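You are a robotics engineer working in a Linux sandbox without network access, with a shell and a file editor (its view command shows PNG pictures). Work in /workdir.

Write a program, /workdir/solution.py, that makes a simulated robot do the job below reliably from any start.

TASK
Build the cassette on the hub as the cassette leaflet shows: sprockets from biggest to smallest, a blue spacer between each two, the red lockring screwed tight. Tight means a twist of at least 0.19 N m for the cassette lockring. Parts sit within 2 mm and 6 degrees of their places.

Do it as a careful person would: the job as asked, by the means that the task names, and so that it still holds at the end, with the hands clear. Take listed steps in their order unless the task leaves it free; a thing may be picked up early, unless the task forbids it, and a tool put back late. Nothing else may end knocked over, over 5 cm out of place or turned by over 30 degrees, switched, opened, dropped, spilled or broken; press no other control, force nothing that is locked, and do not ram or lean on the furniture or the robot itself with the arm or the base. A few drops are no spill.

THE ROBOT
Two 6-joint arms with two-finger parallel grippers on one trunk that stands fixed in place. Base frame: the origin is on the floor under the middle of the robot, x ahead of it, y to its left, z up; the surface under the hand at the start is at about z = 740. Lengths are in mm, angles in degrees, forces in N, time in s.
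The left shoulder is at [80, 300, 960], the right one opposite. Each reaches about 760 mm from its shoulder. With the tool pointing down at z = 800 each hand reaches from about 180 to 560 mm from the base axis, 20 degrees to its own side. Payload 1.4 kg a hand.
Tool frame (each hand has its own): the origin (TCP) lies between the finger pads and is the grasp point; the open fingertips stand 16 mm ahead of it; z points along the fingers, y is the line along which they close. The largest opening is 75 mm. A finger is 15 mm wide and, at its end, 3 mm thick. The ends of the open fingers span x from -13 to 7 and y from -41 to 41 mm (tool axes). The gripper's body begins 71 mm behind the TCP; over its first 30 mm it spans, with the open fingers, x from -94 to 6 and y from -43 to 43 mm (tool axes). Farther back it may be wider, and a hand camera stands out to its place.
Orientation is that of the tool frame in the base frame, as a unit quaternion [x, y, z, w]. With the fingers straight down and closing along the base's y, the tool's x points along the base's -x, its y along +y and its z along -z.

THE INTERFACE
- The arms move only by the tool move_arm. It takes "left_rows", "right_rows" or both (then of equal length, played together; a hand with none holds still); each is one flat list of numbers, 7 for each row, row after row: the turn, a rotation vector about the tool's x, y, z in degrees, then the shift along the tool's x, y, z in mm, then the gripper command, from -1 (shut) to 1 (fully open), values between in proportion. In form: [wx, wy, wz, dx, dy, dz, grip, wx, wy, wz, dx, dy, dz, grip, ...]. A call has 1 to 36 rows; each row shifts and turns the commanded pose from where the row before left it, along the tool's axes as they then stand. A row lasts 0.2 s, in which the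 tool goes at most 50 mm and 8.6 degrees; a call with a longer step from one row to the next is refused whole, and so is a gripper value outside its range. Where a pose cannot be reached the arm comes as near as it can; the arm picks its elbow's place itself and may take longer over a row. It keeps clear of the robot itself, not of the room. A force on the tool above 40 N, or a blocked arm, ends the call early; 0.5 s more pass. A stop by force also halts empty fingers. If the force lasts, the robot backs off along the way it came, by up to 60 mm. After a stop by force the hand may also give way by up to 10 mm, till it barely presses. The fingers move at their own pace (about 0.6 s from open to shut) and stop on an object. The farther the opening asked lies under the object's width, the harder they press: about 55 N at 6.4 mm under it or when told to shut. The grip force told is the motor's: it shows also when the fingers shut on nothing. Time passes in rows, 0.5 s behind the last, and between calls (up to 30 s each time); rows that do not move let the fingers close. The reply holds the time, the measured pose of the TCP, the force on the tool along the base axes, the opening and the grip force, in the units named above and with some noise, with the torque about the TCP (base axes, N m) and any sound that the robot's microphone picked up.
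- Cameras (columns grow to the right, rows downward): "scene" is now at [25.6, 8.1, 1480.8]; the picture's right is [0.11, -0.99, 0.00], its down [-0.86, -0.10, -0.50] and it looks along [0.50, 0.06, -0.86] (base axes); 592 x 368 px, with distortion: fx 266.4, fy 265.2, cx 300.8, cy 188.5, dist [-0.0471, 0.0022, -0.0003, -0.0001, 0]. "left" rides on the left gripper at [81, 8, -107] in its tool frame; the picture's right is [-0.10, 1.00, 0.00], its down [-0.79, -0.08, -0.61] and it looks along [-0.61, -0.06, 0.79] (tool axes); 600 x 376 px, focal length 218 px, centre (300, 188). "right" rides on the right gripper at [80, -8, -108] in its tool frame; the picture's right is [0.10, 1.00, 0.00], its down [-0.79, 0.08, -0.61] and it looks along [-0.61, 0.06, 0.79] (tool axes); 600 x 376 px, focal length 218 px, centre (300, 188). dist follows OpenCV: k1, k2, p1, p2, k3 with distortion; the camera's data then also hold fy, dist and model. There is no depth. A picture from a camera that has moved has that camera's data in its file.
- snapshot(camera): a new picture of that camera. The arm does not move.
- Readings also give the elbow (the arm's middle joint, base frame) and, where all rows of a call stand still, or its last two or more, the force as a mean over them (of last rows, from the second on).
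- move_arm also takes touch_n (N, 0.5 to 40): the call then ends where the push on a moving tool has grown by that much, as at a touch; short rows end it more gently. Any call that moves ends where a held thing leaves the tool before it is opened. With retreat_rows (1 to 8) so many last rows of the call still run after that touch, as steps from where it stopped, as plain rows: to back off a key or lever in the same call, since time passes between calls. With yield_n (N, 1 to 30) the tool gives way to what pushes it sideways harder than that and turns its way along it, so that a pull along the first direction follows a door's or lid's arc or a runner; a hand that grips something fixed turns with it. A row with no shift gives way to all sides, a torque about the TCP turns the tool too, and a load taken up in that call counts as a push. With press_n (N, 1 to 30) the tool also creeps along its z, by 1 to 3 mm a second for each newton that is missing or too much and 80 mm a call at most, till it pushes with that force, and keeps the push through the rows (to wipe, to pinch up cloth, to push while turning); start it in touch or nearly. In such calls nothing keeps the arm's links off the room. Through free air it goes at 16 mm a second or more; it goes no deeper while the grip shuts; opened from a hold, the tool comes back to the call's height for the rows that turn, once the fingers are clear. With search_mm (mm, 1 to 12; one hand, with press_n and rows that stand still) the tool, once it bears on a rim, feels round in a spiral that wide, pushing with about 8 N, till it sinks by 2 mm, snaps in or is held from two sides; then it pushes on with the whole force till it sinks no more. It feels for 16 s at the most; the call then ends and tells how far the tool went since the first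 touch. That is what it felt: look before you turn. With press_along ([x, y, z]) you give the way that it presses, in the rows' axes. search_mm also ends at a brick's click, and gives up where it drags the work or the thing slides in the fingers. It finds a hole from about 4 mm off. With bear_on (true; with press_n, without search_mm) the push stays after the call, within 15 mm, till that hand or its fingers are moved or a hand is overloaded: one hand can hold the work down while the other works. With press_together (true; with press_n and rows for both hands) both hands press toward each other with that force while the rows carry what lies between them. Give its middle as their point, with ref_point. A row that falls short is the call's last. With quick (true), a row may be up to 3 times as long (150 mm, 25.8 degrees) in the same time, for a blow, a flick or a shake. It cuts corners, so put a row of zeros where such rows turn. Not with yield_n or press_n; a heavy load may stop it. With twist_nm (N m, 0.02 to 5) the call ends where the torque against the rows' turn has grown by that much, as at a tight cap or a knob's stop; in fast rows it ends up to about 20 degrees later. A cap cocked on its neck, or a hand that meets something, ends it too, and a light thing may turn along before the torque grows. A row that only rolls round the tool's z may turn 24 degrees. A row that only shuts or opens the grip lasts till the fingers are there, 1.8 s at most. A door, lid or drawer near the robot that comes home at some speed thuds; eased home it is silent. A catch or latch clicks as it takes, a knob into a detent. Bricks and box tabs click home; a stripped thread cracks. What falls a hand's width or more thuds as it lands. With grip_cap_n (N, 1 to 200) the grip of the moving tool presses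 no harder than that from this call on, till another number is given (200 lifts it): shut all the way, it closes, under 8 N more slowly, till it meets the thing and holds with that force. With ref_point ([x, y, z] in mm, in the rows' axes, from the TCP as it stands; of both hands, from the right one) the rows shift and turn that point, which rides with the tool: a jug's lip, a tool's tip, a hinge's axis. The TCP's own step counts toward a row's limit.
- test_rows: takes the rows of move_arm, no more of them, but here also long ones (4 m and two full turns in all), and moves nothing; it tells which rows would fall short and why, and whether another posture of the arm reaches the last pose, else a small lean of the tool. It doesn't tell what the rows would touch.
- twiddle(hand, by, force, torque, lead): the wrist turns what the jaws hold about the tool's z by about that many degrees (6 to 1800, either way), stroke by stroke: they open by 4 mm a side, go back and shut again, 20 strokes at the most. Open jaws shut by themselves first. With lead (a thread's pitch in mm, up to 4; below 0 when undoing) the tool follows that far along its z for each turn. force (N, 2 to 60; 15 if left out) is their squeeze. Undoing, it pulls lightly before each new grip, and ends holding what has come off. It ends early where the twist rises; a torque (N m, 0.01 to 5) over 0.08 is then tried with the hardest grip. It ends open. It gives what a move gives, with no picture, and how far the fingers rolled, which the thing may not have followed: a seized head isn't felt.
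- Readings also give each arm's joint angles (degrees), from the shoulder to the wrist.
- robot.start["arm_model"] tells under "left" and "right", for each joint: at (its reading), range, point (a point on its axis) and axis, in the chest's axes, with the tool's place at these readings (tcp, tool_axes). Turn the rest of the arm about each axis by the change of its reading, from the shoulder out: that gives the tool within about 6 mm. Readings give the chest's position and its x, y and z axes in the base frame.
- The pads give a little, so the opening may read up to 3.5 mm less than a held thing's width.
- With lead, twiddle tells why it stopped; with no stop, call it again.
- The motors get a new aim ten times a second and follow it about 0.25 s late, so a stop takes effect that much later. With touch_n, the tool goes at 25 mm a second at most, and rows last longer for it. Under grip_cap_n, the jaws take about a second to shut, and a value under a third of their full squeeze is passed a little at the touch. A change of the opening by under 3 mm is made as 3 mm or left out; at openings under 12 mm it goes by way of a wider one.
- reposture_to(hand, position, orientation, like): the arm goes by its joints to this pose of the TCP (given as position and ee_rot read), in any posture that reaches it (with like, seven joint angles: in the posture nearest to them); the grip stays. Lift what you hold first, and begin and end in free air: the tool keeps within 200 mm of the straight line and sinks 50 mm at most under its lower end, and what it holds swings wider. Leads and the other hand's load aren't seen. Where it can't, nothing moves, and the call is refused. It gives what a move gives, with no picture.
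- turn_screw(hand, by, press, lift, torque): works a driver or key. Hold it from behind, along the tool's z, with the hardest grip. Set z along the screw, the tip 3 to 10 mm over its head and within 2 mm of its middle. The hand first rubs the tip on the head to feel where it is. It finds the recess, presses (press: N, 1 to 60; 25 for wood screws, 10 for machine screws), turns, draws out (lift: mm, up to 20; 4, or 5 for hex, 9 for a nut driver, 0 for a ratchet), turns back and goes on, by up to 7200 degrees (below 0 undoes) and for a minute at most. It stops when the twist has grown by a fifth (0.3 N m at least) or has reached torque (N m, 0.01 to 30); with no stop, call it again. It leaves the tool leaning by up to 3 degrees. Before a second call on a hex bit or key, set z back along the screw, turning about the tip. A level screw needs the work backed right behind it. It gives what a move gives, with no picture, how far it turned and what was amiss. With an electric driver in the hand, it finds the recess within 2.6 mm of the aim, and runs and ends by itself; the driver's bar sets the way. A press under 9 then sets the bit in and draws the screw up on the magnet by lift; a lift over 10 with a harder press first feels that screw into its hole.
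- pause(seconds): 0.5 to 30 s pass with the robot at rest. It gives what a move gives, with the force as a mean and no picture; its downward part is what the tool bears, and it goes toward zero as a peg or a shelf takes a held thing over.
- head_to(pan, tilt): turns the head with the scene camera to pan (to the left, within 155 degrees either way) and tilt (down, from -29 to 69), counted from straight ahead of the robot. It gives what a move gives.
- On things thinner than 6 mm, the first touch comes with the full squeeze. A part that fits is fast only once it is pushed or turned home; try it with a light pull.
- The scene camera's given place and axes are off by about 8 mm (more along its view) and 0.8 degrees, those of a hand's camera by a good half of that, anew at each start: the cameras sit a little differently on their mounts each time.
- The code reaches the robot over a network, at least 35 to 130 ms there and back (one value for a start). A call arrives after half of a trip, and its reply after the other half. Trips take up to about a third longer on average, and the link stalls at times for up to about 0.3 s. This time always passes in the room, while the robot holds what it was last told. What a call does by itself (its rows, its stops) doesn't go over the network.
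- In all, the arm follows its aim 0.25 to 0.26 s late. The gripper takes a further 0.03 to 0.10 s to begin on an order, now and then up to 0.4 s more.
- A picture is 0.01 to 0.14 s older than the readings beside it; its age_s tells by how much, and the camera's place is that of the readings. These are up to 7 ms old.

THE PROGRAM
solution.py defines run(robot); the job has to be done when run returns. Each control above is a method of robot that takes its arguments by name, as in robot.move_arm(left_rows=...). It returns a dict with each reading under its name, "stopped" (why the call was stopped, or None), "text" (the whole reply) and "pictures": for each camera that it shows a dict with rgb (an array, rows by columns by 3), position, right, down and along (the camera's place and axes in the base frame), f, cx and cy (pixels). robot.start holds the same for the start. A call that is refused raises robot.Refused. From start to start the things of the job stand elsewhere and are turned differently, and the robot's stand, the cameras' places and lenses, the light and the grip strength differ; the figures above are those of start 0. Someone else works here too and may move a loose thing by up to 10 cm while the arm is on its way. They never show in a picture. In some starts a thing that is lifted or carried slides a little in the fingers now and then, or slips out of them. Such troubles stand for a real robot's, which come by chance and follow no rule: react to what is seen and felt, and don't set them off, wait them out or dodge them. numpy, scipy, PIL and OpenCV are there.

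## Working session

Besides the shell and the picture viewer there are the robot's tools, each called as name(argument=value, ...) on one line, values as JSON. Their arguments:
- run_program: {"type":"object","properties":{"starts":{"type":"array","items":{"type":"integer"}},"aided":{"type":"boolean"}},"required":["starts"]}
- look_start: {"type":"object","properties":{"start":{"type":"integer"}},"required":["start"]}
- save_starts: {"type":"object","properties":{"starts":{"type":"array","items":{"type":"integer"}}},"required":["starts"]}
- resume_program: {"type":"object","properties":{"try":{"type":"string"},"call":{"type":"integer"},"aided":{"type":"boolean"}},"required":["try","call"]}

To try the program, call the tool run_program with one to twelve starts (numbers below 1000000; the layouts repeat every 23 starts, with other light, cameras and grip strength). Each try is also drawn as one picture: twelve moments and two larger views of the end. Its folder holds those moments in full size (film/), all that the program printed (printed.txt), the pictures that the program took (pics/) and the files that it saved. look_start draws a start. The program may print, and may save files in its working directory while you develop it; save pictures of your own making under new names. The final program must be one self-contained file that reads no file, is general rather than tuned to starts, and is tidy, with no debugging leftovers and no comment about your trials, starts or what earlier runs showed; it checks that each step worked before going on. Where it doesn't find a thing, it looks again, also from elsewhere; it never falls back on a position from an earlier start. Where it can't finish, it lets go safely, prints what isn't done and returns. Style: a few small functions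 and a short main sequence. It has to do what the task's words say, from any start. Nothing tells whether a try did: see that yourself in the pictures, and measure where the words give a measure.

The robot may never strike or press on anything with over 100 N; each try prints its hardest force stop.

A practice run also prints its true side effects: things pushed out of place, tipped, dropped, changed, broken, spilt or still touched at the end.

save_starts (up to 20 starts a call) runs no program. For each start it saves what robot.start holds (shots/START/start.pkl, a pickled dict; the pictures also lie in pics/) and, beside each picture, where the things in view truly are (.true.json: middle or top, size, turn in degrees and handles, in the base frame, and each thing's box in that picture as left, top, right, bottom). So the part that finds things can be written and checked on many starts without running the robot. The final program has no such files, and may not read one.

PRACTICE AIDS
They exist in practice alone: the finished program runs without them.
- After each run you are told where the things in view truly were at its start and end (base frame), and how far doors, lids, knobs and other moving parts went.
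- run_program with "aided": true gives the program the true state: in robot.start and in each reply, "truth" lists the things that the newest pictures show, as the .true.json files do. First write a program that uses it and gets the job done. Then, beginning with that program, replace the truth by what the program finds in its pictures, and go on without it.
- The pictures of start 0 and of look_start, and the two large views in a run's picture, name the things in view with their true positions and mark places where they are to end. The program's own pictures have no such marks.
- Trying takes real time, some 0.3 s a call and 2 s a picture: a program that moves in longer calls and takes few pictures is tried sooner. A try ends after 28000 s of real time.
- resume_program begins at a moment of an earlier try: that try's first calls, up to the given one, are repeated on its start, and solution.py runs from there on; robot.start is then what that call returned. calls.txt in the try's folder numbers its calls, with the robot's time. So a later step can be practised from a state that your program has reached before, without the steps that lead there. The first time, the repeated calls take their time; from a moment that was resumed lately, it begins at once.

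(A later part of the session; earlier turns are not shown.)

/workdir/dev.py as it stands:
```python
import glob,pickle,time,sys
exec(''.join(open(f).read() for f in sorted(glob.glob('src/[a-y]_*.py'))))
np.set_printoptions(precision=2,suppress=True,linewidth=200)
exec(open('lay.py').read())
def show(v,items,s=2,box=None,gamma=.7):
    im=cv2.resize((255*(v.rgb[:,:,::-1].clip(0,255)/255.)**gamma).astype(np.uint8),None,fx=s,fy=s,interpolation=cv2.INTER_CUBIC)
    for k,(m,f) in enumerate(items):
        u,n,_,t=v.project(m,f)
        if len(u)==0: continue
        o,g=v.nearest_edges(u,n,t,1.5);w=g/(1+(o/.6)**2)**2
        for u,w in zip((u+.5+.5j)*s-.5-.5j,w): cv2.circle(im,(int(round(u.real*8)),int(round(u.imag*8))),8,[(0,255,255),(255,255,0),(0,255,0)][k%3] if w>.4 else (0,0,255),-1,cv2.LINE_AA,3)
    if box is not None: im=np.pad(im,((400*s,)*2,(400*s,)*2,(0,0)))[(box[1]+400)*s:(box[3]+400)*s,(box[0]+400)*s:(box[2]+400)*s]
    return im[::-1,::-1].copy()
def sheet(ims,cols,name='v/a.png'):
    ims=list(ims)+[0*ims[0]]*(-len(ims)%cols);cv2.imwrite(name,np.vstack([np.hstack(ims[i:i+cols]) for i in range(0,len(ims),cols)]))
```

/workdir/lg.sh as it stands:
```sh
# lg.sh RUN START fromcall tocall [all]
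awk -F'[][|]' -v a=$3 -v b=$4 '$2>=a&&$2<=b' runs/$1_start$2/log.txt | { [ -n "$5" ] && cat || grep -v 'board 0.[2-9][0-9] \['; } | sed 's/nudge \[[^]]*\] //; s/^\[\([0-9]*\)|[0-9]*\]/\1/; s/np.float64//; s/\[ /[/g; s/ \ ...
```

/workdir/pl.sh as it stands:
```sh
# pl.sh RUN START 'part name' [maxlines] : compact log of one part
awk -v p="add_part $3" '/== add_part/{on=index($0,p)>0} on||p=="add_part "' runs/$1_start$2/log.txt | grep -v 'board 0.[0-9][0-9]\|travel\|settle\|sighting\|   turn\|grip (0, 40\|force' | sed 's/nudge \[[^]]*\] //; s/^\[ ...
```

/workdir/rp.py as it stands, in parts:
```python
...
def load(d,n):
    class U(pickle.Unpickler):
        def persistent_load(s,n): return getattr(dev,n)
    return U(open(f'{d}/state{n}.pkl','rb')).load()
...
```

run_program(starts=[46,48,49,52,55,59], aided=true)

```text
start 46: the program ran to its end; ended at 266 s after 188 calls; force stops 0; side effects: none; picture: runs/030_start46/film.png
truly, at the start (base frame, mm): twenty-eight tooth sprocket middle [548.0, 152.0, 811.0], turned -85.0 degrees; cassette spacer middle [494.0, -98.0, 763.0], turned -85.0 degrees; twenty-five tooth sprocket middle [527.0, 400.0, 805.0], turned -85.0 degrees; cassette spacer middle [500.0, -173.0, 763.0], turned -85.0 degrees; twenty-three tooth sprocket middle [588.0, -305.0, 801.0], turned -85.0 degrees; cassette spacer middle [506.0, -247.0, 763.0], turned -85.0 degrees; twenty-one tooth sprocket middle [567.0, -65.0, 797.0], turned -85.0 degrees; cassette spacer middle [513.0, -322.0, 763.0], turned -85.0 degrees; nineteen tooth sprocket middle [537.0, 278.0, 793.0], turned -85.0 degrees; cassette spacer middle [419.0, -104.0, 763.0], turned -85.0 degrees; seventeen tooth sprocket middle [577.0, -182.0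, 789.0], turned -85.0 degrees; cassette spacer middle [425.0, -179.0, 763.0], turned -85.0 degrees; fifteen tooth sprocket middle [420.0, 316.0, 763.0], turned 20.0 degrees; cassette spacer middle [432.0, -254.0, 763.0], turned -85.0 degrees; fourteen tooth sprocket middle [412.0, 408.0, 763.0], turned 13.0 degrees; cassette spacer middle [438.0, -328.0, 763.0], turned -85.0 degrees
truly, at the end (base frame, mm): twenty-eight tooth sprocket middle [548.0, 152.0, 811.0], turned -85.0 degrees; cassette spacer middle [494.0, -98.0, 763.0], turned -85.0 degrees; twenty-five tooth sprocket middle [527.0, 400.0, 805.0], turned -85.0 degrees; cassette spacer middle [500.0, -173.0, 763.0], turned -85.0 degrees; twenty-three tooth sprocket middle [588.0, -305.0, 801.0], turned -85.0 degrees; cassette spacer middle [506.0, -247.0, 763.0], turned -85.0 degrees; twenty-one tooth sprocket middle [567.0, -65.0, 797.0], turned -85.0 degrees; cassette spacer middle [513.0, -322.0, 763.0], turned -85.0 degrees; nineteen tooth sprocket middle [537.0, 278.0, 793.0], turned -85.0 degrees; cassette spacer middle [433.0, 28.0, 850.0], turned -66.0 degrees; seventeen tooth sprocket middle [577.0, -182.0, 789.0], turned -85.0 degrees; cassette spacer middle [431.0, 27.0, 886.0], turned -54.0 degrees; fifteen tooth sprocket middle [420.0, 316.0, 763.0], turned 20.0 degrees; cassette spacer middle [432.0, -254.0, 763.0], turned -85.0 degrees; fourteen tooth sprocket middle [412.0, 408.0, 763.0], turned 13.0 degrees; cassette spacer middle [438.0, -328.0, 763.0], turned -85.0 degrees
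spacer 1: it doesn't go onto the hub
spacer 2: the right arm's move ended early (stopped in row 1 (right hand): the held thing left the tool; the commanded pose is now the measured one)
spacer 2: the right hand is held up
The cassette is built and its lockring is tight.

start 48: the program ran to its end; ended at 483 s after 372 calls; force stops 0; side effects: none; picture: runs/030_start48/film.png
truly, at the start (base frame, mm): twenty-eight tooth sprocket middle [588.0, 33.0, 811.0], turned -97.0 degrees; cassette spacer middle [483.0, -200.0, 763.0], turned -97.0 degrees; twenty-five tooth sprocket middle [618.0, 280.0, 805.0], turned -97.0 degrees; cassette spacer middle [474.0, -275.0, 763.0], turned -97.0 degrees; twenty-three tooth sprocket middle [533.0, -422.0, 801.0], turned -97.0 degrees; cassette spacer middle [465.0, -349.0, 763.0], turned -97.0 degrees; twenty-one tooth sprocket middle [562.0, -183.0, 797.0], turned -97.0 degrees; cassette spacer middle [456.0, -424.0, 763.0], turned -97.0 degrees; nineteen tooth sprocket middle [604.0, 159.0, 793.0], turned -97.0 degrees; cassette spacer middle [409.0, -191.0, 763.0], turned -97.0 degrees; seventeen tooth sprocket middle [548.0, -300.0, 789.0], turned -97.0 degrees; cassette spacer middle [400.0, -266.0, 763.0], turned -97.0 degrees; fifteen tooth sprocket middle [496.0, 220.0, 763.0], turned 8.0 degrees; cassette spacer middle [391.0, -340.0, 763.0], turned -97.0 degrees; fourteen tooth sprocket middle [508.0, 311.0, 763.0], turned 1.0 degrees; cassette spacer middle [382.0, -414.0, 763.0], turned -97.0 degrees
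truly, at the end (base frame, mm): twenty-eight tooth sprocket middle [588.0, 33.0, 811.0], turned -97.0 degrees; cassette spacer middle [483.0, -200.0, 763.0], turned -97.0 degrees; twenty-five tooth sprocket middle [618.0, 280.0, 805.0], turned -97.0 degrees; cassette spacer middle [474.0, -275.0, 763.0], turned -97.0 degrees; twenty-three tooth sprocket middle [533.0, -422.0, 801.0], turned -97.0 degrees; cassette spacer middle [465.0, -349.0, 763.0], turned -97.0 degrees; twenty-one tooth sprocket middle [562.0, -183.0, 797.0], turned -97.0 degrees; cassette spacer middle [450.0, -65.0, 855.0], turned -57.0 degrees; nineteen tooth sprocket middle [604.0, 159.0, 793.0], turned -97.0 degrees; cassette spacer middle [450.0, -65.0, 850.0], turned -62.0 degrees; seventeen tooth sprocket middle [548.0, -300.0, 789.0], turned -97.0 degrees; cassette spacer middle [450.0, -65.0, 853.0], turned -62.0 degrees; fifteen tooth sprocket middle [496.0, 220.0, 763.0], turned 8.0 degrees; cassette spacer middle [391.0, -340.0, 763.0], turned -97.0 degrees; fourteen tooth sprocket middle [508.0, 311.0, 763.0], turned 1.0 degrees; cassette spacer middle [382.0, -414.0, 763.0], turned -97.0 degrees
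spacer 8: the right arm's move ended early (out of reach)
The cassette is built and its lockring is tight.

start 49: the program ran to its end; ended at 99 s after 53 calls; force stops 0; side effects: cs spacer5 is still touched; picture: runs/030_start49/film.png
truly, at the start (base frame, mm): twenty-eight tooth sprocket middle [593.0, 160.0, 811.0], turned -93.0 degrees; cassette spacer middle [504.0, -80.0, 763.0], turned -93.0 degrees; twenty-five tooth sprocket middle [607.0, 407.0, 805.0], turned -93.0 degrees; cassette spacer middle [500.0, -155.0, 763.0], turned -93.0 degrees; twenty-three tooth sprocket middle [568.0, -299.0, 801.0], turned -93.0 degrees; cassette spacer middle [496.0, -230.0, 763.0], turned -93.0 degrees; twenty-one tooth sprocket middle [581.0, -58.0, 797.0], turned -93.0 degrees; cassette spacer middle [492.0, -305.0, 763.0], turned -93.0 degrees; nineteen tooth sprocket middle [600.0, 286.0, 793.0], turned -93.0 degrees; cassette spacer middle [429.0, -76.0, 763.0], turned -93.0 degrees; seventeen tooth sprocket middle [575.0, -176.0, 789.0], turned -93.0 degrees; cassette spacer middle [425.0, -151.0, 763.0], turned -93.0 degrees; fifteen tooth sprocket middle [489.0, 340.0, 763.0], turned 12.0 degrees; cassette spacer middle [421.0, -226.0, 763.0], turned -93.0 degrees; fourteen tooth sprocket middle [494.0, 432.0, 763.0], turned 5.0 degrees; cassette spacer middle [417.0, -301.0, 763.0], turned -93.0 degrees
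truly, at the end (base frame, mm): twenty-eight tooth sprocket middle [593.0, 160.0, 811.0], turned -93.0 degrees; cassette spacer middle [504.0, -80.0, 763.0], turned -93.0 degrees; twenty-five tooth sprocket middle [607.0, 407.0, 805.0], turned -93.0 degrees; cassette spacer middle [500.0, -155.0, 763.0], turned -93.0 degrees; twenty-three tooth sprocket middle [568.0, -299.0, 801.0], turned -93.0 degrees; cassette spacer middle [496.0, -230.0, 763.0], turned -93.0 degrees; twenty-one tooth sprocket middle [581.0, -58.0, 797.0], turned -93.0 degrees; cassette spacer middle [492.0, -305.0, 763.0], turned -93.0 degrees; nineteen tooth sprocket middle [600.0, 286.0, 793.0], turned -93.0 degrees; cassette spacer middle [296.0, 432.0, 958.0], turned -25.0 degrees; seventeen tooth sprocket middle [575.0, -176.0, 789.0], turned -93.0 degrees; cassette spacer middle [425.0, -151.0, 763.0], turned -93.0 degrees; fifteen tooth sprocket middle [489.0, 340.0, 763.0], turned 12.0 degrees; cassette spacer middle [421.0, -226.0, 763.0], turned -93.0 degrees; fourteen tooth sprocket middle [494.0, 432.0, 763.0], turned 5.0 degrees; cassette spacer middle [417.0, -301.0, 763.0], turned -93.0 degrees
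spacer 1: the left hand is held up
spacer 1: the left hand is held up
spacer 1: the left arm's move ended early (out of reach)
The cassette is built and its lockring is tight.

start 52: the program ran to its end; ended at 166 s after 106 calls; force stops 0; side effects: cs spacer5 is still touched; picture: runs/030_start52/film.png
truly, at the start (base frame, mm): twenty-eight tooth sprocket middle [554.0, 53.0, 811.0], turned -96.0 degrees; cassette spacer middle [452.0, -182.0, 763.0], turned -96.0 degrees; twenty-five tooth sprocket middle [582.0, 299.0, 805.0], turned -96.0 degrees; cassette spacer middle [443.0, -256.0, 763.0], turned -96.0 degrees; twenty-three tooth sprocket middle [503.0, -403.0, 801.0], turned -96.0 degrees; cassette spacer middle [435.0, -331.0, 763.0], turned -96.0 degrees; twenty-one tooth sprocket middle [530.0, -164.0, 797.0], turned -96.0 degrees; cassette spacer middle [427.0, -405.0, 763.0], turned -96.0 degrees; nineteen tooth sprocket middle [568.0, 178.0, 793.0], turned -96.0 degrees; cassette spacer middle [377.0, -174.0, 763.0], turned -96.0 degrees; seventeen tooth sprocket middle [517.0, -281.0, 789.0], turned -96.0 degrees; cassette spacer middle [369.0, -248.0, 763.0], turned -96.0 degrees; fifteen tooth sprocket middle [460.0, 238.0, 763.0], turned 9.0 degrees; cassette spacer middle [360.0, -323.0, 763.0], turned -96.0 degrees; fourteen tooth sprocket middle [471.0, 330.0, 763.0], turned 2.0 degrees; cassette spacer middle [352.0, -397.0, 763.0], turned -96.0 degrees
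truly, at the end (base frame, mm): twenty-eight tooth sprocket middle [554.0, 53.0, 811.0], turned -96.0 degrees; cassette spacer middle [452.0, -182.0, 763.0], turned -96.0 degrees; twenty-five tooth sprocket middle [582.0, 300.0, 805.0], turned -96.0 degrees; cassette spacer middle [443.0, -256.0, 763.0], turned -96.0 degrees; twenty-three tooth sprocket middle [503.0, -403.0, 801.0], turned -96.0 degrees; cassette spacer middle [435.0, -331.0, 763.0], turned -96.0 degrees; twenty-one tooth sprocket middle [530.0, -163.0, 797.0], turned -96.0 degrees; cassette spacer middle [427.0, -405.0, 763.0], turned -96.0 degrees; nineteen tooth sprocket middle [568.0, 178.0, 793.0], turned -96.0 degrees; cassette spacer middle [266.0, -420.0, 895.0], turned -139.0 degrees; seventeen tooth sprocket middle [517.0, -281.0, 789.0], turned -96.0 degrees; cassette spacer middle [369.0, -248.0, 763.0], turned -96.0 degrees; fifteen tooth sprocket middle [461.0, 239.0, 763.0], turned 9.0 degrees; cassette spacer middle [361.0, -322.0, 763.0], turned -96.0 degrees; fourteen tooth sprocket middle [471.0, 330.0, 763.0], turned 2.0 degrees; cassette spacer middle [352.0, -397.0, 763.0], turned -96.0 degrees
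spacer 1: it doesn't go onto the hub
spacer 1: the right hand is held up
spacer 1: the right hand is held up
The cassette is built and its lockring is tight.

start 55: the program ran to its end; ended at 238 s after 181 calls; force stops 0; side effects: cs spacer6 is still touched; picture: runs/030_start55/film.png
truly, at the start (base frame, mm): twenty-eight tooth sprocket middle [585.0, 165.0, 811.0], turned -87.0 degrees; cassette spacer middle [523.0, -83.0, 763.0], turned -87.0 degrees; twenty-five tooth sprocket middle [571.0, 413.0, 805.0], turned -87.0 degrees; cassette spacer middle [527.0, -158.0, 763.0], turned -87.0 degrees; twenty-three tooth sprocket middle [611.0, -293.0, 801.0], turned -87.0 degrees; cassette spacer middle [531.0, -233.0, 763.0], turned -87.0 degrees; twenty-one tooth sprocket middle [597.0, -52.0, 797.0], turned -87.0 degrees; cassette spacer middle [536.0, -308.0, 763.0], turned -87.0 degrees; nineteen tooth sprocket middle [578.0, 291.0, 793.0], turned -87.0 degrees; cassette spacer middle [448.0, -88.0, 763.0], turned -87.0 degrees; seventeen tooth sprocket middle [604.0, -170.0, 789.0], turned -87.0 degrees; cassette spacer middle [452.0, -162.0, 763.0], turned -87.0 degrees; fifteen tooth sprocket middle [462.0, 333.0, 763.0], turned 18.0 degrees; cassette spacer middle [457.0, -237.0, 763.0], turned -87.0 degrees; fourteen tooth sprocket middle [457.0, 424.0, 763.0], turned 11.0 degrees; cassette spacer middle [461.0, -312.0, 763.0], turned -87.0 degrees
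truly, at the end (base frame, mm): twenty-eight tooth sprocket middle [585.0, 165.0, 811.0], turned -87.0 degrees; cassette spacer middle [523.0, -83.0, 763.0], turned -87.0 degrees; twenty-five tooth sprocket middle [571.0, 413.0, 805.0], turned -87.0 degrees; cassette spacer middle [527.0, -158.0, 763.0], turned -87.0 degrees; twenty-three tooth sprocket middle [611.0, -293.0, 801.0], turned -87.0 degrees; cassette spacer middle [532.0, -233.0, 763.0], turned -87.0 degrees; twenty-one tooth sprocket middle [597.0, -52.0, 797.0], turned -87.0 degrees; cassette spacer middle [536.0, -308.0, 763.0], turned -87.0 degrees; nineteen tooth sprocket middle [578.0, 291.0, 793.0], turned -87.0 degrees; cassette spacer middle [466.0, 44.0, 850.0], turned -89.0 degrees; cassette spacer middle [470.0, 41.0, 919.0], turned -54.0 degrees; fifteen tooth sprocket middle [462.0, 333.0, 763.0], turned 18.0 degrees; cassette spacer middle [457.0, -237.0, 763.0], turned -87.0 degrees; fourteen tooth sprocket middle [457.0, 424.0, 763.0], turned 11.0 degrees; cassette spacer middle [461.0, -312.0, 763.0], turned -87.0 degrees; thirteen tooth sprocket middle [467.0, 243.0, 763.0], turned 4.0 degrees
spacer 2: the right arm's move ended early (out of reach)
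spacer 2: the left hand has no free way
The cassette is built and its lockring is tight.
spacer 2: the right hand has no free way

start 59: the program ran to its end; ended at 443 s after 352 calls; force stops 0; side effects: none; picture: runs/030_start59/film.png
truly, at the start (base frame, mm): twenty-eight tooth sprocket middle [523.0, 201.0, 811.0], turned -83.0 degrees; cassette spacer middle [476.0, -51.0, 763.0], turned -83.0 degrees; twenty-five tooth sprocket middle [493.0, 447.0, 805.0], turned -83.0 degrees; cassette spacer middle [485.0, -126.0, 763.0], turned -83.0 degrees; twenty-three tooth sprocket middle [577.0, -255.0, 801.0], turned -83.0 degrees; cassette spacer middle [494.0, -200.0, 763.0], turned -83.0 degrees; twenty-one tooth sprocket middle [548.0, -16.0, 797.0], turned -83.0 degrees; cassette spacer middle [503.0, -275.0, 763.0], turned -83.0 degrees; nineteen tooth sprocket middle [508.0, 326.0, 793.0], turned -83.0 degrees; cassette spacer middle [402.0, -60.0, 763.0], turned -83.0 degrees; seventeen tooth sprocket middle [562.0, -133.0, 789.0], turned -83.0 degrees; cassette spacer middle [410.0, -135.0, 763.0], turned -83.0 degrees; fifteen tooth sprocket middle [389.0, 360.0, 763.0], turned 22.0 degrees; cassette spacer middle [419.0, -209.0, 763.0], turned -83.0 degrees; fourteen tooth sprocket middle [378.0, 451.0, 763.0], turned 15.0 degrees; cassette spacer middle [428.0, -283.0, 763.0], turned -83.0 degrees
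truly, at the end (base frame, mm): twenty-eight tooth sprocket middle [522.0, 201.0, 811.0], turned -83.0 degrees; cassette spacer middle [476.0, -51.0, 763.0], turned -83.0 degrees; twenty-five tooth sprocket middle [493.0, 447.0, 805.0], turned -83.0 degrees; cassette spacer middle [485.0, -126.0, 763.0], turned -83.0 degrees; twenty-three tooth sprocket middle [577.0, -255.0, 801.0], turned -83.0 degrees; cassette spacer middle [494.0, -200.0, 763.0], turned -83.0 degrees; twenty-one tooth sprocket middle [548.0, -16.0, 797.0], turned -83.0 degrees; cassette spacer middle [411.0, 72.0, 855.0], turned -32.0 degrees; nineteen tooth sprocket middle [508.0, 326.0, 793.0], turned -83.0 degrees; cassette spacer middle [411.0, 72.0, 850.0], turned -70.0 degrees; seventeen tooth sprocket middle [562.0, -133.0, 789.0], turned -83.0 degrees; cassette spacer middle [411.0, 72.0, 853.0], turned -53.0 degrees; fifteen tooth sprocket middle [389.0, 360.0, 763.0], turned 22.0 degrees; cassette spacer middle [419.0, -209.0, 763.0], turned -83.0 degrees; fourteen tooth sprocket middle [378.0, 451.0, 763.0], turned 15.0 degrees; cassette spacer middle [428.0, -283.0, 763.0], turned -83.0 degrees
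spacer 2: the right arm's move ended early (out of reach)
lockring: no hand reaches there
The cassette is built and its lockring is tight.
```

```bash
cd /workdir; sh lg.sh 030 49 28 53 all | grep -v TRUE | cut -c1-170 | head -50; sh pl.sh 030 52 'spacer 1' 70
```

```text
28 pic28 l board 0.62 [-1. -0.1 -1.2] hub 0.50 [0.1 -1.6 -0.2]
28 part 0.60 at [-149.2 -245.5 790.3] tilt [-0.6 0.5] phase 10.1 inhand [0.5 0.2 11.9] [-0.1 -1. 0.]
28 == carry spacer 1
28 travel l rise 60 13
30 pic30 l board 0.62 [-1.5 -1. 0.1] hub 0.53 [0.2 -0.4 0.7]
30 part 0.59 ONHUB [-4.8 -2. 920.6] tilt [1. 0.2] phase 19.6 inhand [1.2 0.3 11.] [0.3 -0.2 -0.]
30 == put_on spacer 1
30 travel r rise 0 19
32 pic32 l board 0.62 [0. 0.1 0.] hub 0.53 [0.2 -0.2 0.8]
33 pic33 l board 0.61 [-0. 0.1 -0.] hub 0.52 [0.3 -0. 0.8]
33 part 0.59 ONHUB [-5.4 -1.7 921.] tilt [1.5 0.] phase 19.6 inhand [1.5 0.4 10.6] [0.4 0.3 -0.1]
34 pic34 r board 0.54 [4.3 -1.4 -0.1] hub 0.51 [0.3 -0.5 0.3]
34 part 0.23 FAIL ONHUB [-5.1 -1.4 921.] tilt [1.5 0.] phase 19.5 inhand [1.5 0.4 10.6] [0.4 0.3 -0.1]
34 part 0.24 FAIL ONHUB [-5.1 -1.4 921.] tilt [1.5 0.] phase 19.5 inhand [1.5 0.4 10.6] [0.4 0.3 -0.1]
34 part 0.29 ONHUB [-7.8 -1.7 917.1] tilt [8.5 9.4] phase 18.9 inhand [4.5 -1.2 13.8] [11.7 1.6 -3.2]
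37 TROUBLE spacer 1 [('thread_on', 1084), ('settle', 553)] Trouble('the left hand is held up')
38 travel r rise 0 8
40 pic40 l board 0.64 [-0.8 -0.8 0.7] hub 0.57 [0.1 -0. 0.6]
41 pic41 l board 0.63 [0. 0.2 0.] hub 0.57 [0. 0. 0.6]
41 part 0.56 ONHUB [-7.2 -11.6 946.8] tilt [3.8 3.1] phase -18.7 inhand [1. 0.7 11.1] [1. 0.1 -2.4]
42 pic42 r board 0.56 [0.3 0.9 0.] hub 0.47 [0. -0.1 0.]
42 part 0.11 FAIL ONHUB [-7.1 -11.2 946.7] tilt [3.8 3.1] phase -18.7 inhand [0.9 0.7 11.2] [1. 0.1 -2.4]
42 part 0.11 FAIL ONHUB [-7.1 -11.2 946.7] tilt [3.8 3.1] phase -18.7 inhand [0.9 0.7 11.2] [1. 0.1 -2.4]
42 part 0.14 FAIL ONHUB [-7.1 -11.2 946.7] tilt [3.8 3.1] phase -18.7 inhand [0.9 0.7 11.2] [1. 0.1 -2.4]
44 TROUBLE spacer 1 [('thread_on', 1084), ('settle', 553)] Trouble('the left hand is held up')
45 == put_on spacer 1
45 travel r rise 0 6
47 pic47 l board 0.63 [-0.2 0. 0.] hub 0.54 [-0. 0.4 0.2]
48 pic48 l board 0.62 [0.1 0.2 -0.1] hub 0.54 [0.1 0.6 0.1]
48 part 0.53 ONHUB [-13.7 -7.8 941.5] tilt [9.9 10.4] phase 19.1 inhand [1.3 0.6 10.8] [-0.2 0.5 -2.8]
49 pic49 r board 0.56 [1.4 -1.2 0.] hub 0.49 [0.1 -0.1 0.]
49 part 0.16 FAIL ONHUB [-13. -7.8 941.4] tilt [9.8 10.4] phase 19.1 inhand [1.3 0.6 10.9] [-0.2 0.5 -2.8]
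49 part 0.25 FAIL ONHUB [-13. -7.8 941.4] tilt [9.8 10.4] phase 19.1 inhand [1.3 0.6 10.9] [-0.2 0.5 -2.8]
49 part 0.26 ONHUB [-14.9 -7.7 938.4] tilt [0.8 17.3] phase -19.2 inhand [3.6 0.3 13.6] [1.1 -10.9 -3.2]
51 !! move_arm ['left hand out of reach, approached as far as the arm can: row 1 (row 1: joint 4 at its end (1 is at the shoulder); short by 4.0 mm and 2.0 degr
51 TROUBLE spacer 1 [('go', 1486), ('put_on', 1110), ('thread_on', 1084), ('settle', 551), ('glide', 545), ('follow', 534), ('send', 522)] Trouble("the left arm
51 DONE
51 travel r rise 0 19
52 travel l rise 0 28
53 END real 151 cpu 22
26 == put_on spacer 1
29 0.57 [0.4 0.4 918.1] [-0.4 -0.4] h[1.4 0.2 12.4] T [416 -47 920] -87 0
30 0.19 FAIL [0.3 0.3 918.1] [-0.4 -0.5] h[1.4 0.2 12.4] T [416 -47 920] -87 0
32 0.54 [-1.1 -0.5 901.4] [-6. -4.8] h[1.5 0.1 12.2] T [414 -48 902] -87 8
33 0.14 FAIL [-1.1 -0.7 901.4] [-6. -4.8] h[1.5 0.1 12.2] T [414 -48 902] -87 7
38 0.57 [-1.8 -0.5 891.2] [-6.4 -4.9] h[1.5 0.1 12.1] T [413 -48 893] -86 8
39 0.27 [-4.3 -1.5 889.3] [-5.3 -10.9] h[4.6 1.2 13.1] T [413 -48 893] -86 8
42 spiral
43 0.53 [4.4 3.7 887.8] [-1.8 6.] h[1.3 0.1 12.3] T [420 -45 889] -87 6
44 0.26 [7.7 8.6 889.6] [-10.6 -12.7] h[-4.8 1.8 11.] T [420 -45 889] -87 6
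45 0.49 [3.6 3.7 888.8] [-2. 5.3] h[1.7 0.5 11.] T [420 -45 889] -87 6
46 0.26 [6.1 9.2 889.6] [-7.8 -15.5] h[-4. 3.1 10.8] T [420 -45 889] -87 6
51 0.42 [-0.6 -0.3 891.] [-2.9 10.] h[2.6 -0.2 10.3] T [416 -47 891] -79 11
52 0.33 [0. -0.9 889.6] [-5.3 13.6] h[2.6 -0.5 11.9] T [416 -47 891] -79 11
57 spiral
58 0.54 [2.8 5.6 886.8] [-0.1 1.6] h[1.4 0.1 11.9] T [420 -43 889] -57 2
59 0.38 [2.4 4.1 888.2] [0.8 2.] h[2.6 0.2 10.2] T [420 -43 889] -57 2
60 0.55 [2.4 4.4 887.8] [-0. 1.7] h[2.3 -0. 10.7] T [420 -43 889] -57 2
61 0.38 [2.5 3.9 888.6] [1.2 3.8] h[2.7 0.1 9.8] T [420 -43 889] -57 2
66 0.56 [2.9 3.3 890.4] [0.8 -5.] h[2.5 -0.1 8.6] T [420 -43 891] -60 4
67 0.36 [2.3 0.9 886.6] [-3.9 -7.9] h[6.5 -0.5 10.8] T [420 -43 891] -60 4
72 spiral
73 0.56 [1.9 1.8 887.1] [8.5 6.3] h[2.9 -0.1 7.1] T [420 -43 887] -64 11
74 0.50 [2.6 3.8 887.5] [13. 8.2] h[1.1 0.5 7.5] T [420 -43 887] -64 11
75 0.55 [2.4 2.7 886.2] [8.6 6.2] h[2.1 -0.1 8.4] T [420 -43 887] -64 11
76 0.44 [3. 3.2 886.3] [9.5 6.8] h[1.8 -0. 8.4] T [420 -43 887] -63 11
81 0.36 [0.7 -0.7 886.8] [8.3 8.1] h[3.7 -0.4 3.7] T [420 -43 887] -61 9
82 0.41 [2.6 3.4 886.9] [7.8 8.] h[0.6 -0.1 6.5] T [420 -43 887] -61 9
87 spiral
88 0.25 [4.5 3.7 888.3] [2.9 -7.1] h[-3.1 -1.1 5.5] T [421 -43 887] -61 12
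89 0.29 [2.8 -1.5 880.9] [-6.4 -7.2] h[6. -2.5 4.4] T [421 -43 887] -61 12
89 TROUBLE("it doesn't go onto the hub")
94 0.64 [9.4 0.9 927.7] [9. -0.5] h[0.9 -0.2 5.2] T [431 -40 929] -68 9
95 0.48 [10.7 1. 929.1] [8.4 1.2] h[0.2 -0.4 2.8] T [431 -40 929] -68 9
97 == put_on spacer 1
100 0.54 [26.6 5. 928.6] [-6.5 -18.7] h[0.4 -0.2 6.] T [444 -43 928] -95 20
101 0.21 FAIL [26.6 5.1 928.6] [-6.6 -18.7] h[0.5 -0.2 6.] T [444 -43 928] -95 20
104 DONE
106 END real 390 cpu 31
```

```bash
cd /workdir && cat tr.py; python3 tr.py runs/030_start49 27 52 | cut -c1-200; for s in 48 59; do sh pl.sh 030 $s '' 400 | awk '/spiral/{getline a; getline b; print p2; print "   -> " a; print "   -> " b} /TROUBLE|==/{print} {p2=p1;p1=$0}' | grep -v 'carry\|add_part' | cut -c1-110; done
```

```text
# tr.py RUNDIR from to : per-move trace
from dev import *
T=pickle.load(open(sys.argv[1]+'/trace.pkl','rb'));a,b=(int(x) for x in sys.argv[2:4])
s=lambda x,p=1:' '.join(f'{v:.{p}f}' for v in x)
last={}
for e in T:
    h=e['hand'];q0=last.get(h,e['q']);last[h]=e['q']
    if a<=e['call']<=b: print(e['call'],h[0],e['rows'],'q',s(e['q'],0),'| dq',s(e['q']-q0,2),'| cmd-q',s(e['cmd']-e['q'],2),'| tcp',s(e['tool'][:3,3]),*(['f',s(e['f']),'m',e['m'],'w',e['w'],e['g']] if len(sys.argv)>4 else []))
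27 l 9 q -48 60 39 61 4 -3 | dq 0.08 -2.15 -2.62 4.77 -0.03 0.08 | cmd-q 0.04 -1.01 -1.09 0.83 -0.09 0.00 | tcp -150.1 -244.0 803.1
29 l 13 q -34 39 48 75 3 1 | dq 13.89 -21.22 8.93 13.25 -1.16 3.73 | cmd-q 0.25 -0.78 -0.28 -0.03 0.02 0.20 | tcp -130.5 -113.8 931.6
31 r 19 q 31 16 74 62 16 -22 | dq 57.05 15.42 -26.37 -5.54 16.64 -25.76 | cmd-q 0.25 1.14 -1.46 0.50 0.35 -0.40 | tcp -180.0 -224.7 991.4
35 l 7 q -36 34 59 64 9 -1 | dq -2.14 -5.26 10.79 -10.11 6.68 -1.17 | cmd-q -2.81 -5.48 10.85 -11.62 8.08 -0.68 | tcp -130.7 -112.8 924.6
36 l 4 q -36 34 58 66 8 -1 | dq -0.01 0.51 -0.78 1.10 -0.91 0.04 | cmd-q -3.32 -6.30 12.04 -13.04 9.30 -0.79 | tcp -133.3 -114.3 923.8
37 l 4 q -37 35 56 67 8 -1 | dq -0.24 0.35 -1.78 1.32 -0.36 -0.19 | cmd-q -3.49 -7.05 14.27 -14.79 10.09 -0.79 | tcp -133.2 -118.1 929.1
38 l 1 q -34 42 37 83 -0 0 | dq 2.26 7.30 -18.56 15.96 -8.28 1.12 | cmd-q -3.10 -8.63 18.01 -15.52 9.20 -1.46 | tcp -133.5 -123.8 955.6
39 r 8 q 30 14 91 42 19 -21 | dq -0.89 -2.26 17.68 -20.14 3.01 0.37 | cmd-q -0.19 -0.45 0.43 -0.76 0.52 0.62 | tcp -179.0 -224.5 935.5
43 l 6 q -32 36 55 68 -5 3 | dq 2.26 -5.66 17.33 -14.36 -4.63 2.58 | cmd-q -3.05 -8.30 14.83 -15.22 9.62 -0.30 | tcp -134.6 -115.7 923.2
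44 l 4 q -32 35 56 68 -4 3 | dq -0.06 -1.15 1.16 -0.78 0.39 -0.35 | cmd-q -3.24 -7.37 13.92 -14.61 9.43 -0.77 | tcp -135.4 -114.8 926.5
45 l 1 q -30 42 40 82 -12 4 | dq 1.88 6.52 -15.93 14.63 -7.47 1.18 | cmd-q -2.81 -8.32 16.33 -14.91 8.57 -1.58 | tcp -138.5 -119.7 951.5
46 r 6 q 31 16 80 51 19 -20 | dq 1.43 1.91 -11.10 8.80 -0.91 1.77 | cmd-q 0.05 1.04 -1.12 0.72 -0.17 0.35 | tcp -170.8 -206.8 973.2
50 l 6 q -33 53 28 91 -3 5 | dq -2.57 11.27 -12.02 8.30 8.51 0.83 | cmd-q -2.88 -10.97 19.74 -17.05 8.96 -2.36 | tcp -134.4 -116.4 914.2
51 l 5 q -32 58 13 97 -7 6 | dq 0.77 5.36 -14.76 5.91 -3.58 1.06 | cmd-q -3.95 -18.31 34.95 -23.17 12.73 -3.63 | tcp -119.0 -128.4 933.9
52 r 19 q -26 2 99 68 0 4 | dq -57.23 -14.04 18.58 17.57 -18.53 23.62 | cmd-q -0.26 0.57 -0.67 0.39 -0.43 0.51 | tcp -251.9 -599.8 938.7
25 == put_on spacer 1
40 0.51 [-0.5 -0.1 890.8] [-6.6 -5.2] h[2. 0.1 11.7] T [448 -66 892] -86 8
   -> 43 0.40 [-0.3 -0.6 877.8] [0.3 3.5] h[3.6 -0.2 9.9] T [449 -65 878] -86 1
   -> 44 0.40 [-0.5 -0.5 879.7] [-4.4 -5.8] h[2.8 0.3 8.3] T [449 -65 878] -86 1
57 0.56 [-1.8 0.4 891.5] [-6.7 -3.9] h[2.6 0.1 11.1] T [447 -65 893] -86 7
   -> 64 0.54 [4.5 4.5 888.6] [-4.3 8.8] h[2.3 0.1 11.6] T [453 -62 890] -87 10
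   -> 65 0.36 [1.7 3.8 885.] [4.9 -5.4] h[5.1 2.4 14.4] T [453 -62 890] -87 10
70 0.52 [0.2 1.2 893.7] [-9.9 1.3] h[2. 0.1 12.] T [449 -65 896] -83 10
   -> 75 0.40 [0.3 0.1 877.1] [1.3 3.7] h[3. -0. 10.5] T [449 -65 877] -85 3
   -> 76 0.29 [-0.8 1.1 874.1] [5.2 -8.2] h[3.3 1.8 13.5] T [449 -65 877] -85 3
77 == put_on spacer 1
89 0.53 [-0.5 -1.7 890.7] [-3.2 -6.4] h[2.7 0. 10.9] T [449 -66 892] -62 7
   -> 92 0.36 [-0. 0.2 875.3] [0.3 -0.4] h[2.5 0.2 10.8] T [450 -65 877] -62 2
   -> 93 0.43 [-0.9 -0.1 877.2] [6.4 0.2] h[2.2 1.2 9.] T [450 -65 877] -62 2
99 == add_spacer 2
111 == put_on spacer 2
120 0.52 [-1.4 0. 891.2] [-6.4 -5.3] h[1.4 0.1 12.1] T [447 -66 893] -67 8
   -> 125 0.40 [0.5 0.6 876.3] [-0.3 3.4] h[1.7 0.2 11.2] T [450 -65 877] -67 5
   -> 126 0.34 [1.6 1.9 877.] [-6.1 -3.3] h[-0.2 0.5 10.9] T [450 -65 877] -67 5
140 0.53 [-1.5 -0.5 891.4] [-6. -5.] h[2.2 0.1 11.] T [448 -66 892] -66 8
   -> 147 0.47 [1.3 2.4 883.4] [-8.2 10.4] h[0.7 0.2 12.5] T [449 -64 886] -66 13
   -> 148 0.47 [-0. 0.1 883.7] [-7.1 13.2] h[2.6 -0.9 12.] T [449 -64 886] -66 13
153 0.48 [-0.8 -0.5 890.6] [-5.6 -5.9] h[1.4 0.1 11.6] T [448 -66 892] -64 7
   -> 157 0.32 [0. -0.3 879.5] [1.4 2.1] h[2.7 -0.1 9.6] T [450 -65 879] -64 4
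   -> 158 0.29 [-1.4 -0. 877.6] [7.3 2.2] h[3.4 0.7 11.4] T [450 -65 879] -64 4
159 == put_on spacer 2
169 0.48 [-2. -0.5 891.8] [-5.8 -5.8] h[2. 0.1 11.3] T [447 -66 893] -63 8
   -> 174 0.28 [-0.2 -0.1 879.1] [-1.2 -1.4] h[2.6 0. 9.7] T [450 -65 879] -63 1
   -> 175 0.35 [-0.7 0.5 877.7] [6.5 1.1] h[2.4 0.9 11.1] T [450 -65 879] -63 1
203 == add_spacer 8
217 == put_on spacer 8
242 0.56 [-1.7 -0.3 892.2] [-4.1 -6.8] h[1.1 0.9 16.4] T [445 -67 895] -56 7
   -> 247 0.47 [1.5 1.4 879.8] [0. -0.4] h[1.6 0.8 15.6] T [450 -65 882] -56 1
   -> 248 0.25 FAIL [1.5 1.5 879.5] [-0.3 -0.6] h[1.3 0.9 16.1] T [450 -65 882] -56 1
249 == put_on spacer 8
259 0.52 [-0.4 0.2 890.9] [-7.1 -6.] h[2.1 0.8 14.9] T [448 -66 893] -57 8
   -> 263 0.41 [0.4 0.1 877.8] [-0.4 0.1] h[2.8 0.7 13.7] T [450 -65 879] -57 1
   -> 264 0.36 [0.1 -0.3 878.3] [-0.8 -0.4] h[2.7 0.6 13.3] T [450 -65 879] -57 1
280 == add_lockring
291 == put_on lockring
305 0.55 [-0.9 3.1 903.8] [1.4 -2.2] h[1.7 -0.4 10.4] T
   -> 310 0.57 [0.4 -0.4 897.2] [1.8 -2.9] h[1.6 -0.2 10.4] T
   -> 311 0.51 [0.3 -0.5 896.9] [1.2 -3.8] h[1.8 -0.3 10.7] T
318 0.60 [0.5 -1.9 909.5] [-0.4 1.4] h[1.8 -0.3 10.5] T
   -> 323 0.60 [1.1 -0.8 895.7] [-0.1 0.4] h[1.2 -0.4 11.2] T
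   -> 324 0.49 [0.3 -0.5 895.9] [0.3 -0.3] h[1.8 -0.4 10.6] T
338 0.53 [-0.8 -1.4 905.3] [-0.5 0.3] h[1.4 -0.4 11.] T
   -> 344 0.53 [0.3 -0.2 896.3] [0.1 0.3] h[1.8 -0.2 10.4] T
   -> 345 0.54 [0. 0.2 895.6] [-0.5 -0.8] h[2.2 0.1 11.] T
346 == put_on 28-tooth sprocket
359 0.53 [1.2 0.4 905.2] [-0.6 0.8] h[1.4 -0.5 11.1] T
   -> 364 0.56 [0.2 -0. 896.3] [0.3 0.2] h[1.9 -0.2 10.2] T
   -> 365 0.51 [0.8 0.4 895.4] [-0.7 -1.9] h[2.1 0.7 11.2] T
28 == put_on spacer 1
43 0.60 [-2.5 1.8 892.8] [-4.9 -5.3] h[0.9 0.1 11.] T [408 73 894] -73 7
   -> 50 0.33 [0.5 0.2 875.2] [1.1 3.1] h[1.2 -0.2 11.] T [411 72 876] -73 2
   -> 51 0.46 [0.2 -0.6 876.] [-4.2 0.6] h[1.2 -0.3 10.1] T [411 72 876] -73 2
61 0.54 [-2.6 1.2 891.] [-6.1 -3.9] h[0.9 -0. 10.9] T [408 72 892] -69 7
   -> 68 0.42 [-0.1 0. 877.6] [-1.5 -0.7] h[1.1 -0.1 9.4] T [411 72 877] -70 1
   -> 69 0.34 [0. 0.4 876.9] [4.1 -0.9] h[0.6 0.5 10.4] T [411 72 877] -70 1
70 == put_on spacer 1
82 0.58 [0.9 -2.4 892.] [-6.2 -6.4] h[0.9 -0. 10.7] T [412 69 893] -69 9
   -> 87 0.39 [0.4 0.2 876.] [-0.4 0.1] h[0.9 -0.2 10.6] T [411 72 877] -70 0
   -> 88 0.40 [0.6 -0.5 878.2] [4.7 7.2] h[0.1 -0.8 8.6] T [411 72 877] -70 0
94 == add_spacer 2
106 == put_on spacer 2
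116 0.58 [-0.9 0.2 892.6] [-5.7 -7.1] h[1.8 -0.6 11.9] T [410 71 894] -52 9
   -> 121 0.41 [-0. 0.1 877.3] [1.4 -3.1] h[2.2 -0.7 11.] T [411 72 878] -53 3
   -> 122 0.42 [-0.1 -0.5 877.7] [1.9 0.2] h[2.1 -1.1 10.6] T [411 72 878] -53 3
141 TROUBLE("the right arm's move ended early (out of reach)")
142 == put_on spacer 2
156 0.54 [-2.5 0.3 890.7] [-5.1 -5.8] h[2. -0.7 11.4] T [408 72 892] -54 7
   -> 162 0.37 [0.1 -0.1 877.] [-2.2 -2.7] h[2.1 -0.9 10.8] T [411 72 878] -53 3
   -> 163 0.39 [0.6 -1.7 877.6] [-0.3 4.9] h[2.5 -2.3 9.8] T [411 72 878] -53 3
172 == add_spacer 8
184 == put_on spacer 8
196 0.55 [-2.8 0.5 890.5] [-5.6 -4.9] h[1.9 -0.1 13.8] T [408 72 891] -33 7
   -> 200 0.38 [0.4 0.2 876.8] [-0.3 -0.5] h[1.9 -0. 13.8] T [411 72 878] -33 1
   -> 201 0.39 [-0.2 -0.3 876.7] [-0.1 0.6] h[2.5 -0.2 13.6] T [411 72 878] -33 1
212 0.61 [4.1 -1.1 895.4] [-13.4 1.9] h[1.3 0.1 14.6] T [415 71 897] -34 13
   -> 219 0.42 [1. 1.7 876.8] [-3.6 -2.8] h[0.4 0.6 14.4] T [411 72 878] -33 1
   -> 220 0.35 [-1.4 1.5 873.9] [-1. -9.8] h[3. 2. 16.3] T [411 72 878] -33 1
221 == put_on spacer 8
233 0.56 [-1.3 -1.6 892.1] [-5.8 -5.3] h[1.9 -0. 14.] T [410 70 894] -32 7
   -> 240 0.35 [0.1 0.3 875.1] [1. -0.6] h[1.9 0.1 13.5] T [411 72 876] -32 2
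   -> 241 0.43 [0.1 0.5 871.9] [-6.8 -5.5] h[2.8 0.3 16.5] T [411 72 876] -32 2
247 == add_lockring
259 == put_on lockring
259 TROUBLE('no hand reaches there')
268 0.48 [0.2 -0.3 904.1] [-0.1 -0.1] h[2.7 0.1 9.] T
   -> 271 0.48 [-0. 0.4 896.6] [0.1 -0.1] h[2.6 0.1 9.3] T
   -> 272 0.00 FAIL [-0.1 0.4 896.6] [0.1 -0.1] h[2.7 0.1 9.2] T
279 0.47 [-2.2 2.5 904.4] [0.7 -0.7] h[3. 0.1 8.7] T
   -> 283 0.50 [-0. 0.3 896.6] [-0.4 -0.1] h[2.6 0.1 9.5] T
   -> 284 0.00 FAIL [-0.2 0.4 896.8] [-0.2 -0.1] h[2.7 0.1 9.2] T
291 0.47 [-2.2 1. 902.5] [-0.1 0.4] h[2.5 0.1 9.5] T
   -> 298 0.52 [0.4 -0.1 895.9] [-0. 1.] h[2.1 0.1 10.2] T
   -> 299 0.00 FAIL [0.2 0.1 896.2] [-0.1 0.8] h[2.3 0.1 9.9] T
312 0.46 [0.2 -1.4 906.3] [-0.3 -0.3] h[2.3 0.1 9.8] T
   -> 316 0.43 [-0.8 -1.4 900.5] [0.5 0.] h[1.9 -0. 10.5] T
   -> 317 0.51 [-1.3 -0.9 900.2] [0.6 -1.6] h[2.1 0.3 10.7] T
322 0.52 [-0.3 -0.3 904.5] [-0.2 -0.2] h[2.4 0.2 9.7] T
   -> 325 0.46 [1.8 -1.2 894.1] [-0.9 0.3] h[0.9 0. 12.1] T
   -> 326 0.45 [0.4 0.3 895.5] [-0.3 -0.9] h[2.2 0.3 10.5] T
327 == put_on 28-tooth sprocket
341 0.50 [-0.2 0. 904.2] [0.4 -0.2] h[1.8 0. 10.8] T
   -> 344 0.53 [0.9 -0.5 895.4] [-0.1 -0.] h[1.6 0.1 11.] T
   -> 345 0.55 [0.7 -0.5 895.1] [-0.2 -0.] h[1.4 0.1 11.3] T
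```

```bash
cd /workdir && python3 - <<'E'
import pickle
T=pickle.load(open('runs/030_start49/trace.pkl','rb'))
for e in T:
    if e['call'] in(35,38): print(e['call'],e['t'],e['text'],'\n')
E
sed -n 30,39p runs/030_start49/calls.txt | cut -c1-250; python3 tr.py runs/030_start52 30 104 | cut -c1-160 | awk 'NR<14||NR>38'
```

```text
35 69.8 time: 69.8
left_position: [455.9, 41.0, 932.6]
left_ee_rot: [0.285, 0.934, 0.012, 0.215]
left_contact_force: [5.4, -4.2, 1.0]
left_ft_torque: [0.04, 0.05, -0.06]
left_gripper_width: 41.4
left_gripper_force: 53.7
left_joint angles: [36.4, 33.8, 0.0, 72.3, 50.7, 99.3, 0.6]
left_elbow: [193.9, 200.9, 1179.0]
right_position: [407.0, -57.7, 984.8]
right_ee_rot: [-0.456, 0.846, 0.157, 0.228]
right_contact_force: [-5.2, -2.7, -1.5]
right_ft_torque: [-0.02, 0.01, -0.07]
right_gripper_width: 75.1
right_gripper_force: 0.1
right_joint angles: [30.7, 16.3, 0.0, 87.3, 48.4, 73.6, -21.8]
right_elbow: [141.0, -251.9, 1212.9]
left joints allow a turn about the tool's z of: [0.0, -120.0]
chest position: [-0.0, 0.1, 960.0]
chest axes: [[1.0, 0.0, 0.0], [0.0, 1.0, 0.0], [0.0, 0.0, 1.0]]
head pan, tilt: [13.5, 60.5] 

38 73.7 time: 73.7
left_position: [452.6, 30.8, 960.3]
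left_ee_rot: [0.296, 0.943, -0.047, 0.147]
left_contact_force: [-8.6, 5.1, -3.4]
left_ft_torque: [-0.01, -0.09, 0.02]
left_gripper_width: 41.4
left_gripper_force: 53.5
left_joint angles: [34.4, 42.0, 0.0, 51.2, 69.0, 89.8, -0.4]
left_elbow: [222.0, 189.0, 1155.9]
right_position: [407.0, -57.7, 984.8]
right_ee_rot: [-0.456, 0.846, 0.157, 0.228]
right_contact_force: [-3.4, -2.6, -2.7]
right_ft_torque: [-0.05, -0.01, -0.1]
right_gripper_width: 75.1
right_gripper_force: 0.1
right_joint angles: [30.7, 16.3, 0.0, 87.3, 48.4, 73.6, -21.8]
right_elbow: [141.0, -251.9, 1212.9]
left joints allow a turn about the tool's z of: [30.0, -120.0]
chest position: [-0.0, 0.1, 960.0]
chest axes: [[1.0, 0.0, 0.0], [0.0, 1.0, 0.0], [0.0, 0.0, 1.0]]
head pan, tilt: [13.5, 60.5] 

30 60.9 s snapshot
31 65.9 s move_arm
32 66.0 s snapshot
33 66.5 s snapshot
34 67.1 s snapshot
35 69.8 s move_arm
36 71.3 s move_arm
37 72.7 s move_arm
38 73.7 s move_arm
39 76.1 s move_arm
31 r 3 q 35 32 65 67 1 3 | dq 0.20 -8.96 18.62 -17.35 -0.33 -0.13 | cmd-q 0.09 -0.59 0.08 -0.23 -0.40 -0.63 | tcp -129.1 -116.9 914.8
34 r 2 q 35 31 68 64 1 3 | dq -0.15 -0.22 2.48 -2.43 0.22 -0.11 | cmd-q -0.22 -0.62 0.44 -0.81 0.28 -0.63 | tcp -129.5 -118.0 904.9
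35 r 1 q 35 31 68 64 1 3 | dq 0.22 0.09 0.31 -0.52 -0.06 -0.04 | cmd-q -0.18 -0.12 0.33 -0.58 -0.15 -0.64 | tcp -130.2 -116.4 903.0
36 r 1 q 35 31 68 64 1 3 | dq -0.19 -0.01 0.16 -0.03 0.07 -0.04 | cmd-q -0.32 -0.72 0.18 -0.46 -0.00 -0.61 | tcp -129.9 -117.8 902.4
37 r 1 q 35 31 68 64 1 3 | dq -0.06 0.02 -0.15 0.06 -0.11 -0.19 | cmd-q -0.06 -0.74 -0.32 -0.40 -0.14 -0.31 | tcp -129.0 -118.2 902.9
40 r 3 q 36 35 62 69 -4 4 | dq 1.71 3.56 -5.86 5.47 -5.12 0.92 | cmd-q 0.17 1.27 -1.45 0.87 -0.65 0.50 | tcp -127.5 -117.0 903.3
41 r 1 q 36 36 61 71 -4 4 | dq 0.10 0.78 -1.53 1.32 -0.23 0.46 | cmd-q 0.19 0.75 -0.43 -0.11 -0.52 0.23 | tcp -127.2 -116.0 904.4
42 r 18 q 36 45 46 83 -4 4 | dq -0.06 9.56 -14.86 12.28 0.41 -0.19 | cmd-q -0.15 2.00 0.25 0.60 0.39 -0.20 | tcp -123.3 -111.7 899.2
47 r 8 q 39 47 43 87 -8 -3 | dq 2.38 1.83 -3.21 4.02 -4.28 -6.99 | cmd-q 2.11 2.19 -1.59 3.01 -4.95 -6.73 | tcp -126.5 -113.6 903.0
48 r 4 q 39 47 42 87 -8 -2 | dq 0.03 0.22 -0.27 0.13 0.23 0.51 | cmd-q 2.32 2.23 -1.52 3.16 -5.45 -7.54 | tcp -127.1 -112.4 902.4
49 r 5 q 39 48 41 88 -8 -2 | dq 0.00 0.69 -1.15 0.83 0.10 0.54 | cmd-q 2.64 1.94 -0.17 2.72 -5.88 -8.40 | tcp -127.2 -111.5 902.1
50 r 5 q 39 48 41 88 -8 -2 | dq 0.05 0.26 -0.33 0.42 0.01 -0.14 | cmd-q 2.68 1.37 0.44 2.39 -5.98 -8.34 | tcp -127.9 -111.8 901.7
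53 r 13 q 36 29 72 60 7 -24 | dq -3.29 -19.02 31.03 -28.38 15.01 -21.83 | cmd-q 1.58 2.41 -4.09 5.92 -2.47 -10.38 | tcp -129.1 -112.6 902.7
97 r 2 q 35 20 133 -58 -6 16 | dq 1.94 -0.68 -1.40 -1.49 -10.04 5.42 | cmd-q -2.97 -4.37 -1.54 9.23 12.36 -6.95 | tcp -105.6 -111.2 926.8
98 l 15 q -38 25 54 84 -10 23 | dq -2.69 11.87 -43.28 49.68 8.66 1.26 | cmd-q -0.30 0.94 -1.33 1.07 0.15 0.30 | tcp -177.4 -38.3 1007.1
102 r 9 q 34 20 136 -58 0 7 | dq -0.10 0.01 2.81 0.40 6.69 -8.45 | cmd-q -4.41 -5.34 -1.18 12.27 13.34 -9.31 | tcp -122.7 -111.8 908.8
103 r 5 q 34 19 136 -57 1 7 | dq -0.40 -0.86 0.12 1.09 0.30 -0.37 | cmd-q -4.24 -4.75 -1.90 11.45 13.24 -9.18 | tcp -122.2 -114.4 909.9
104 r 4 q 34 19 136 -57 1 7 | dq -0.39 -0.25 -0.01 -0.28 0.36 -0.21 | cmd-q -4.09 -4.74 -2.11 11.99 13.09 -9.14 | tcp -120.4 -115.6 912.8
```

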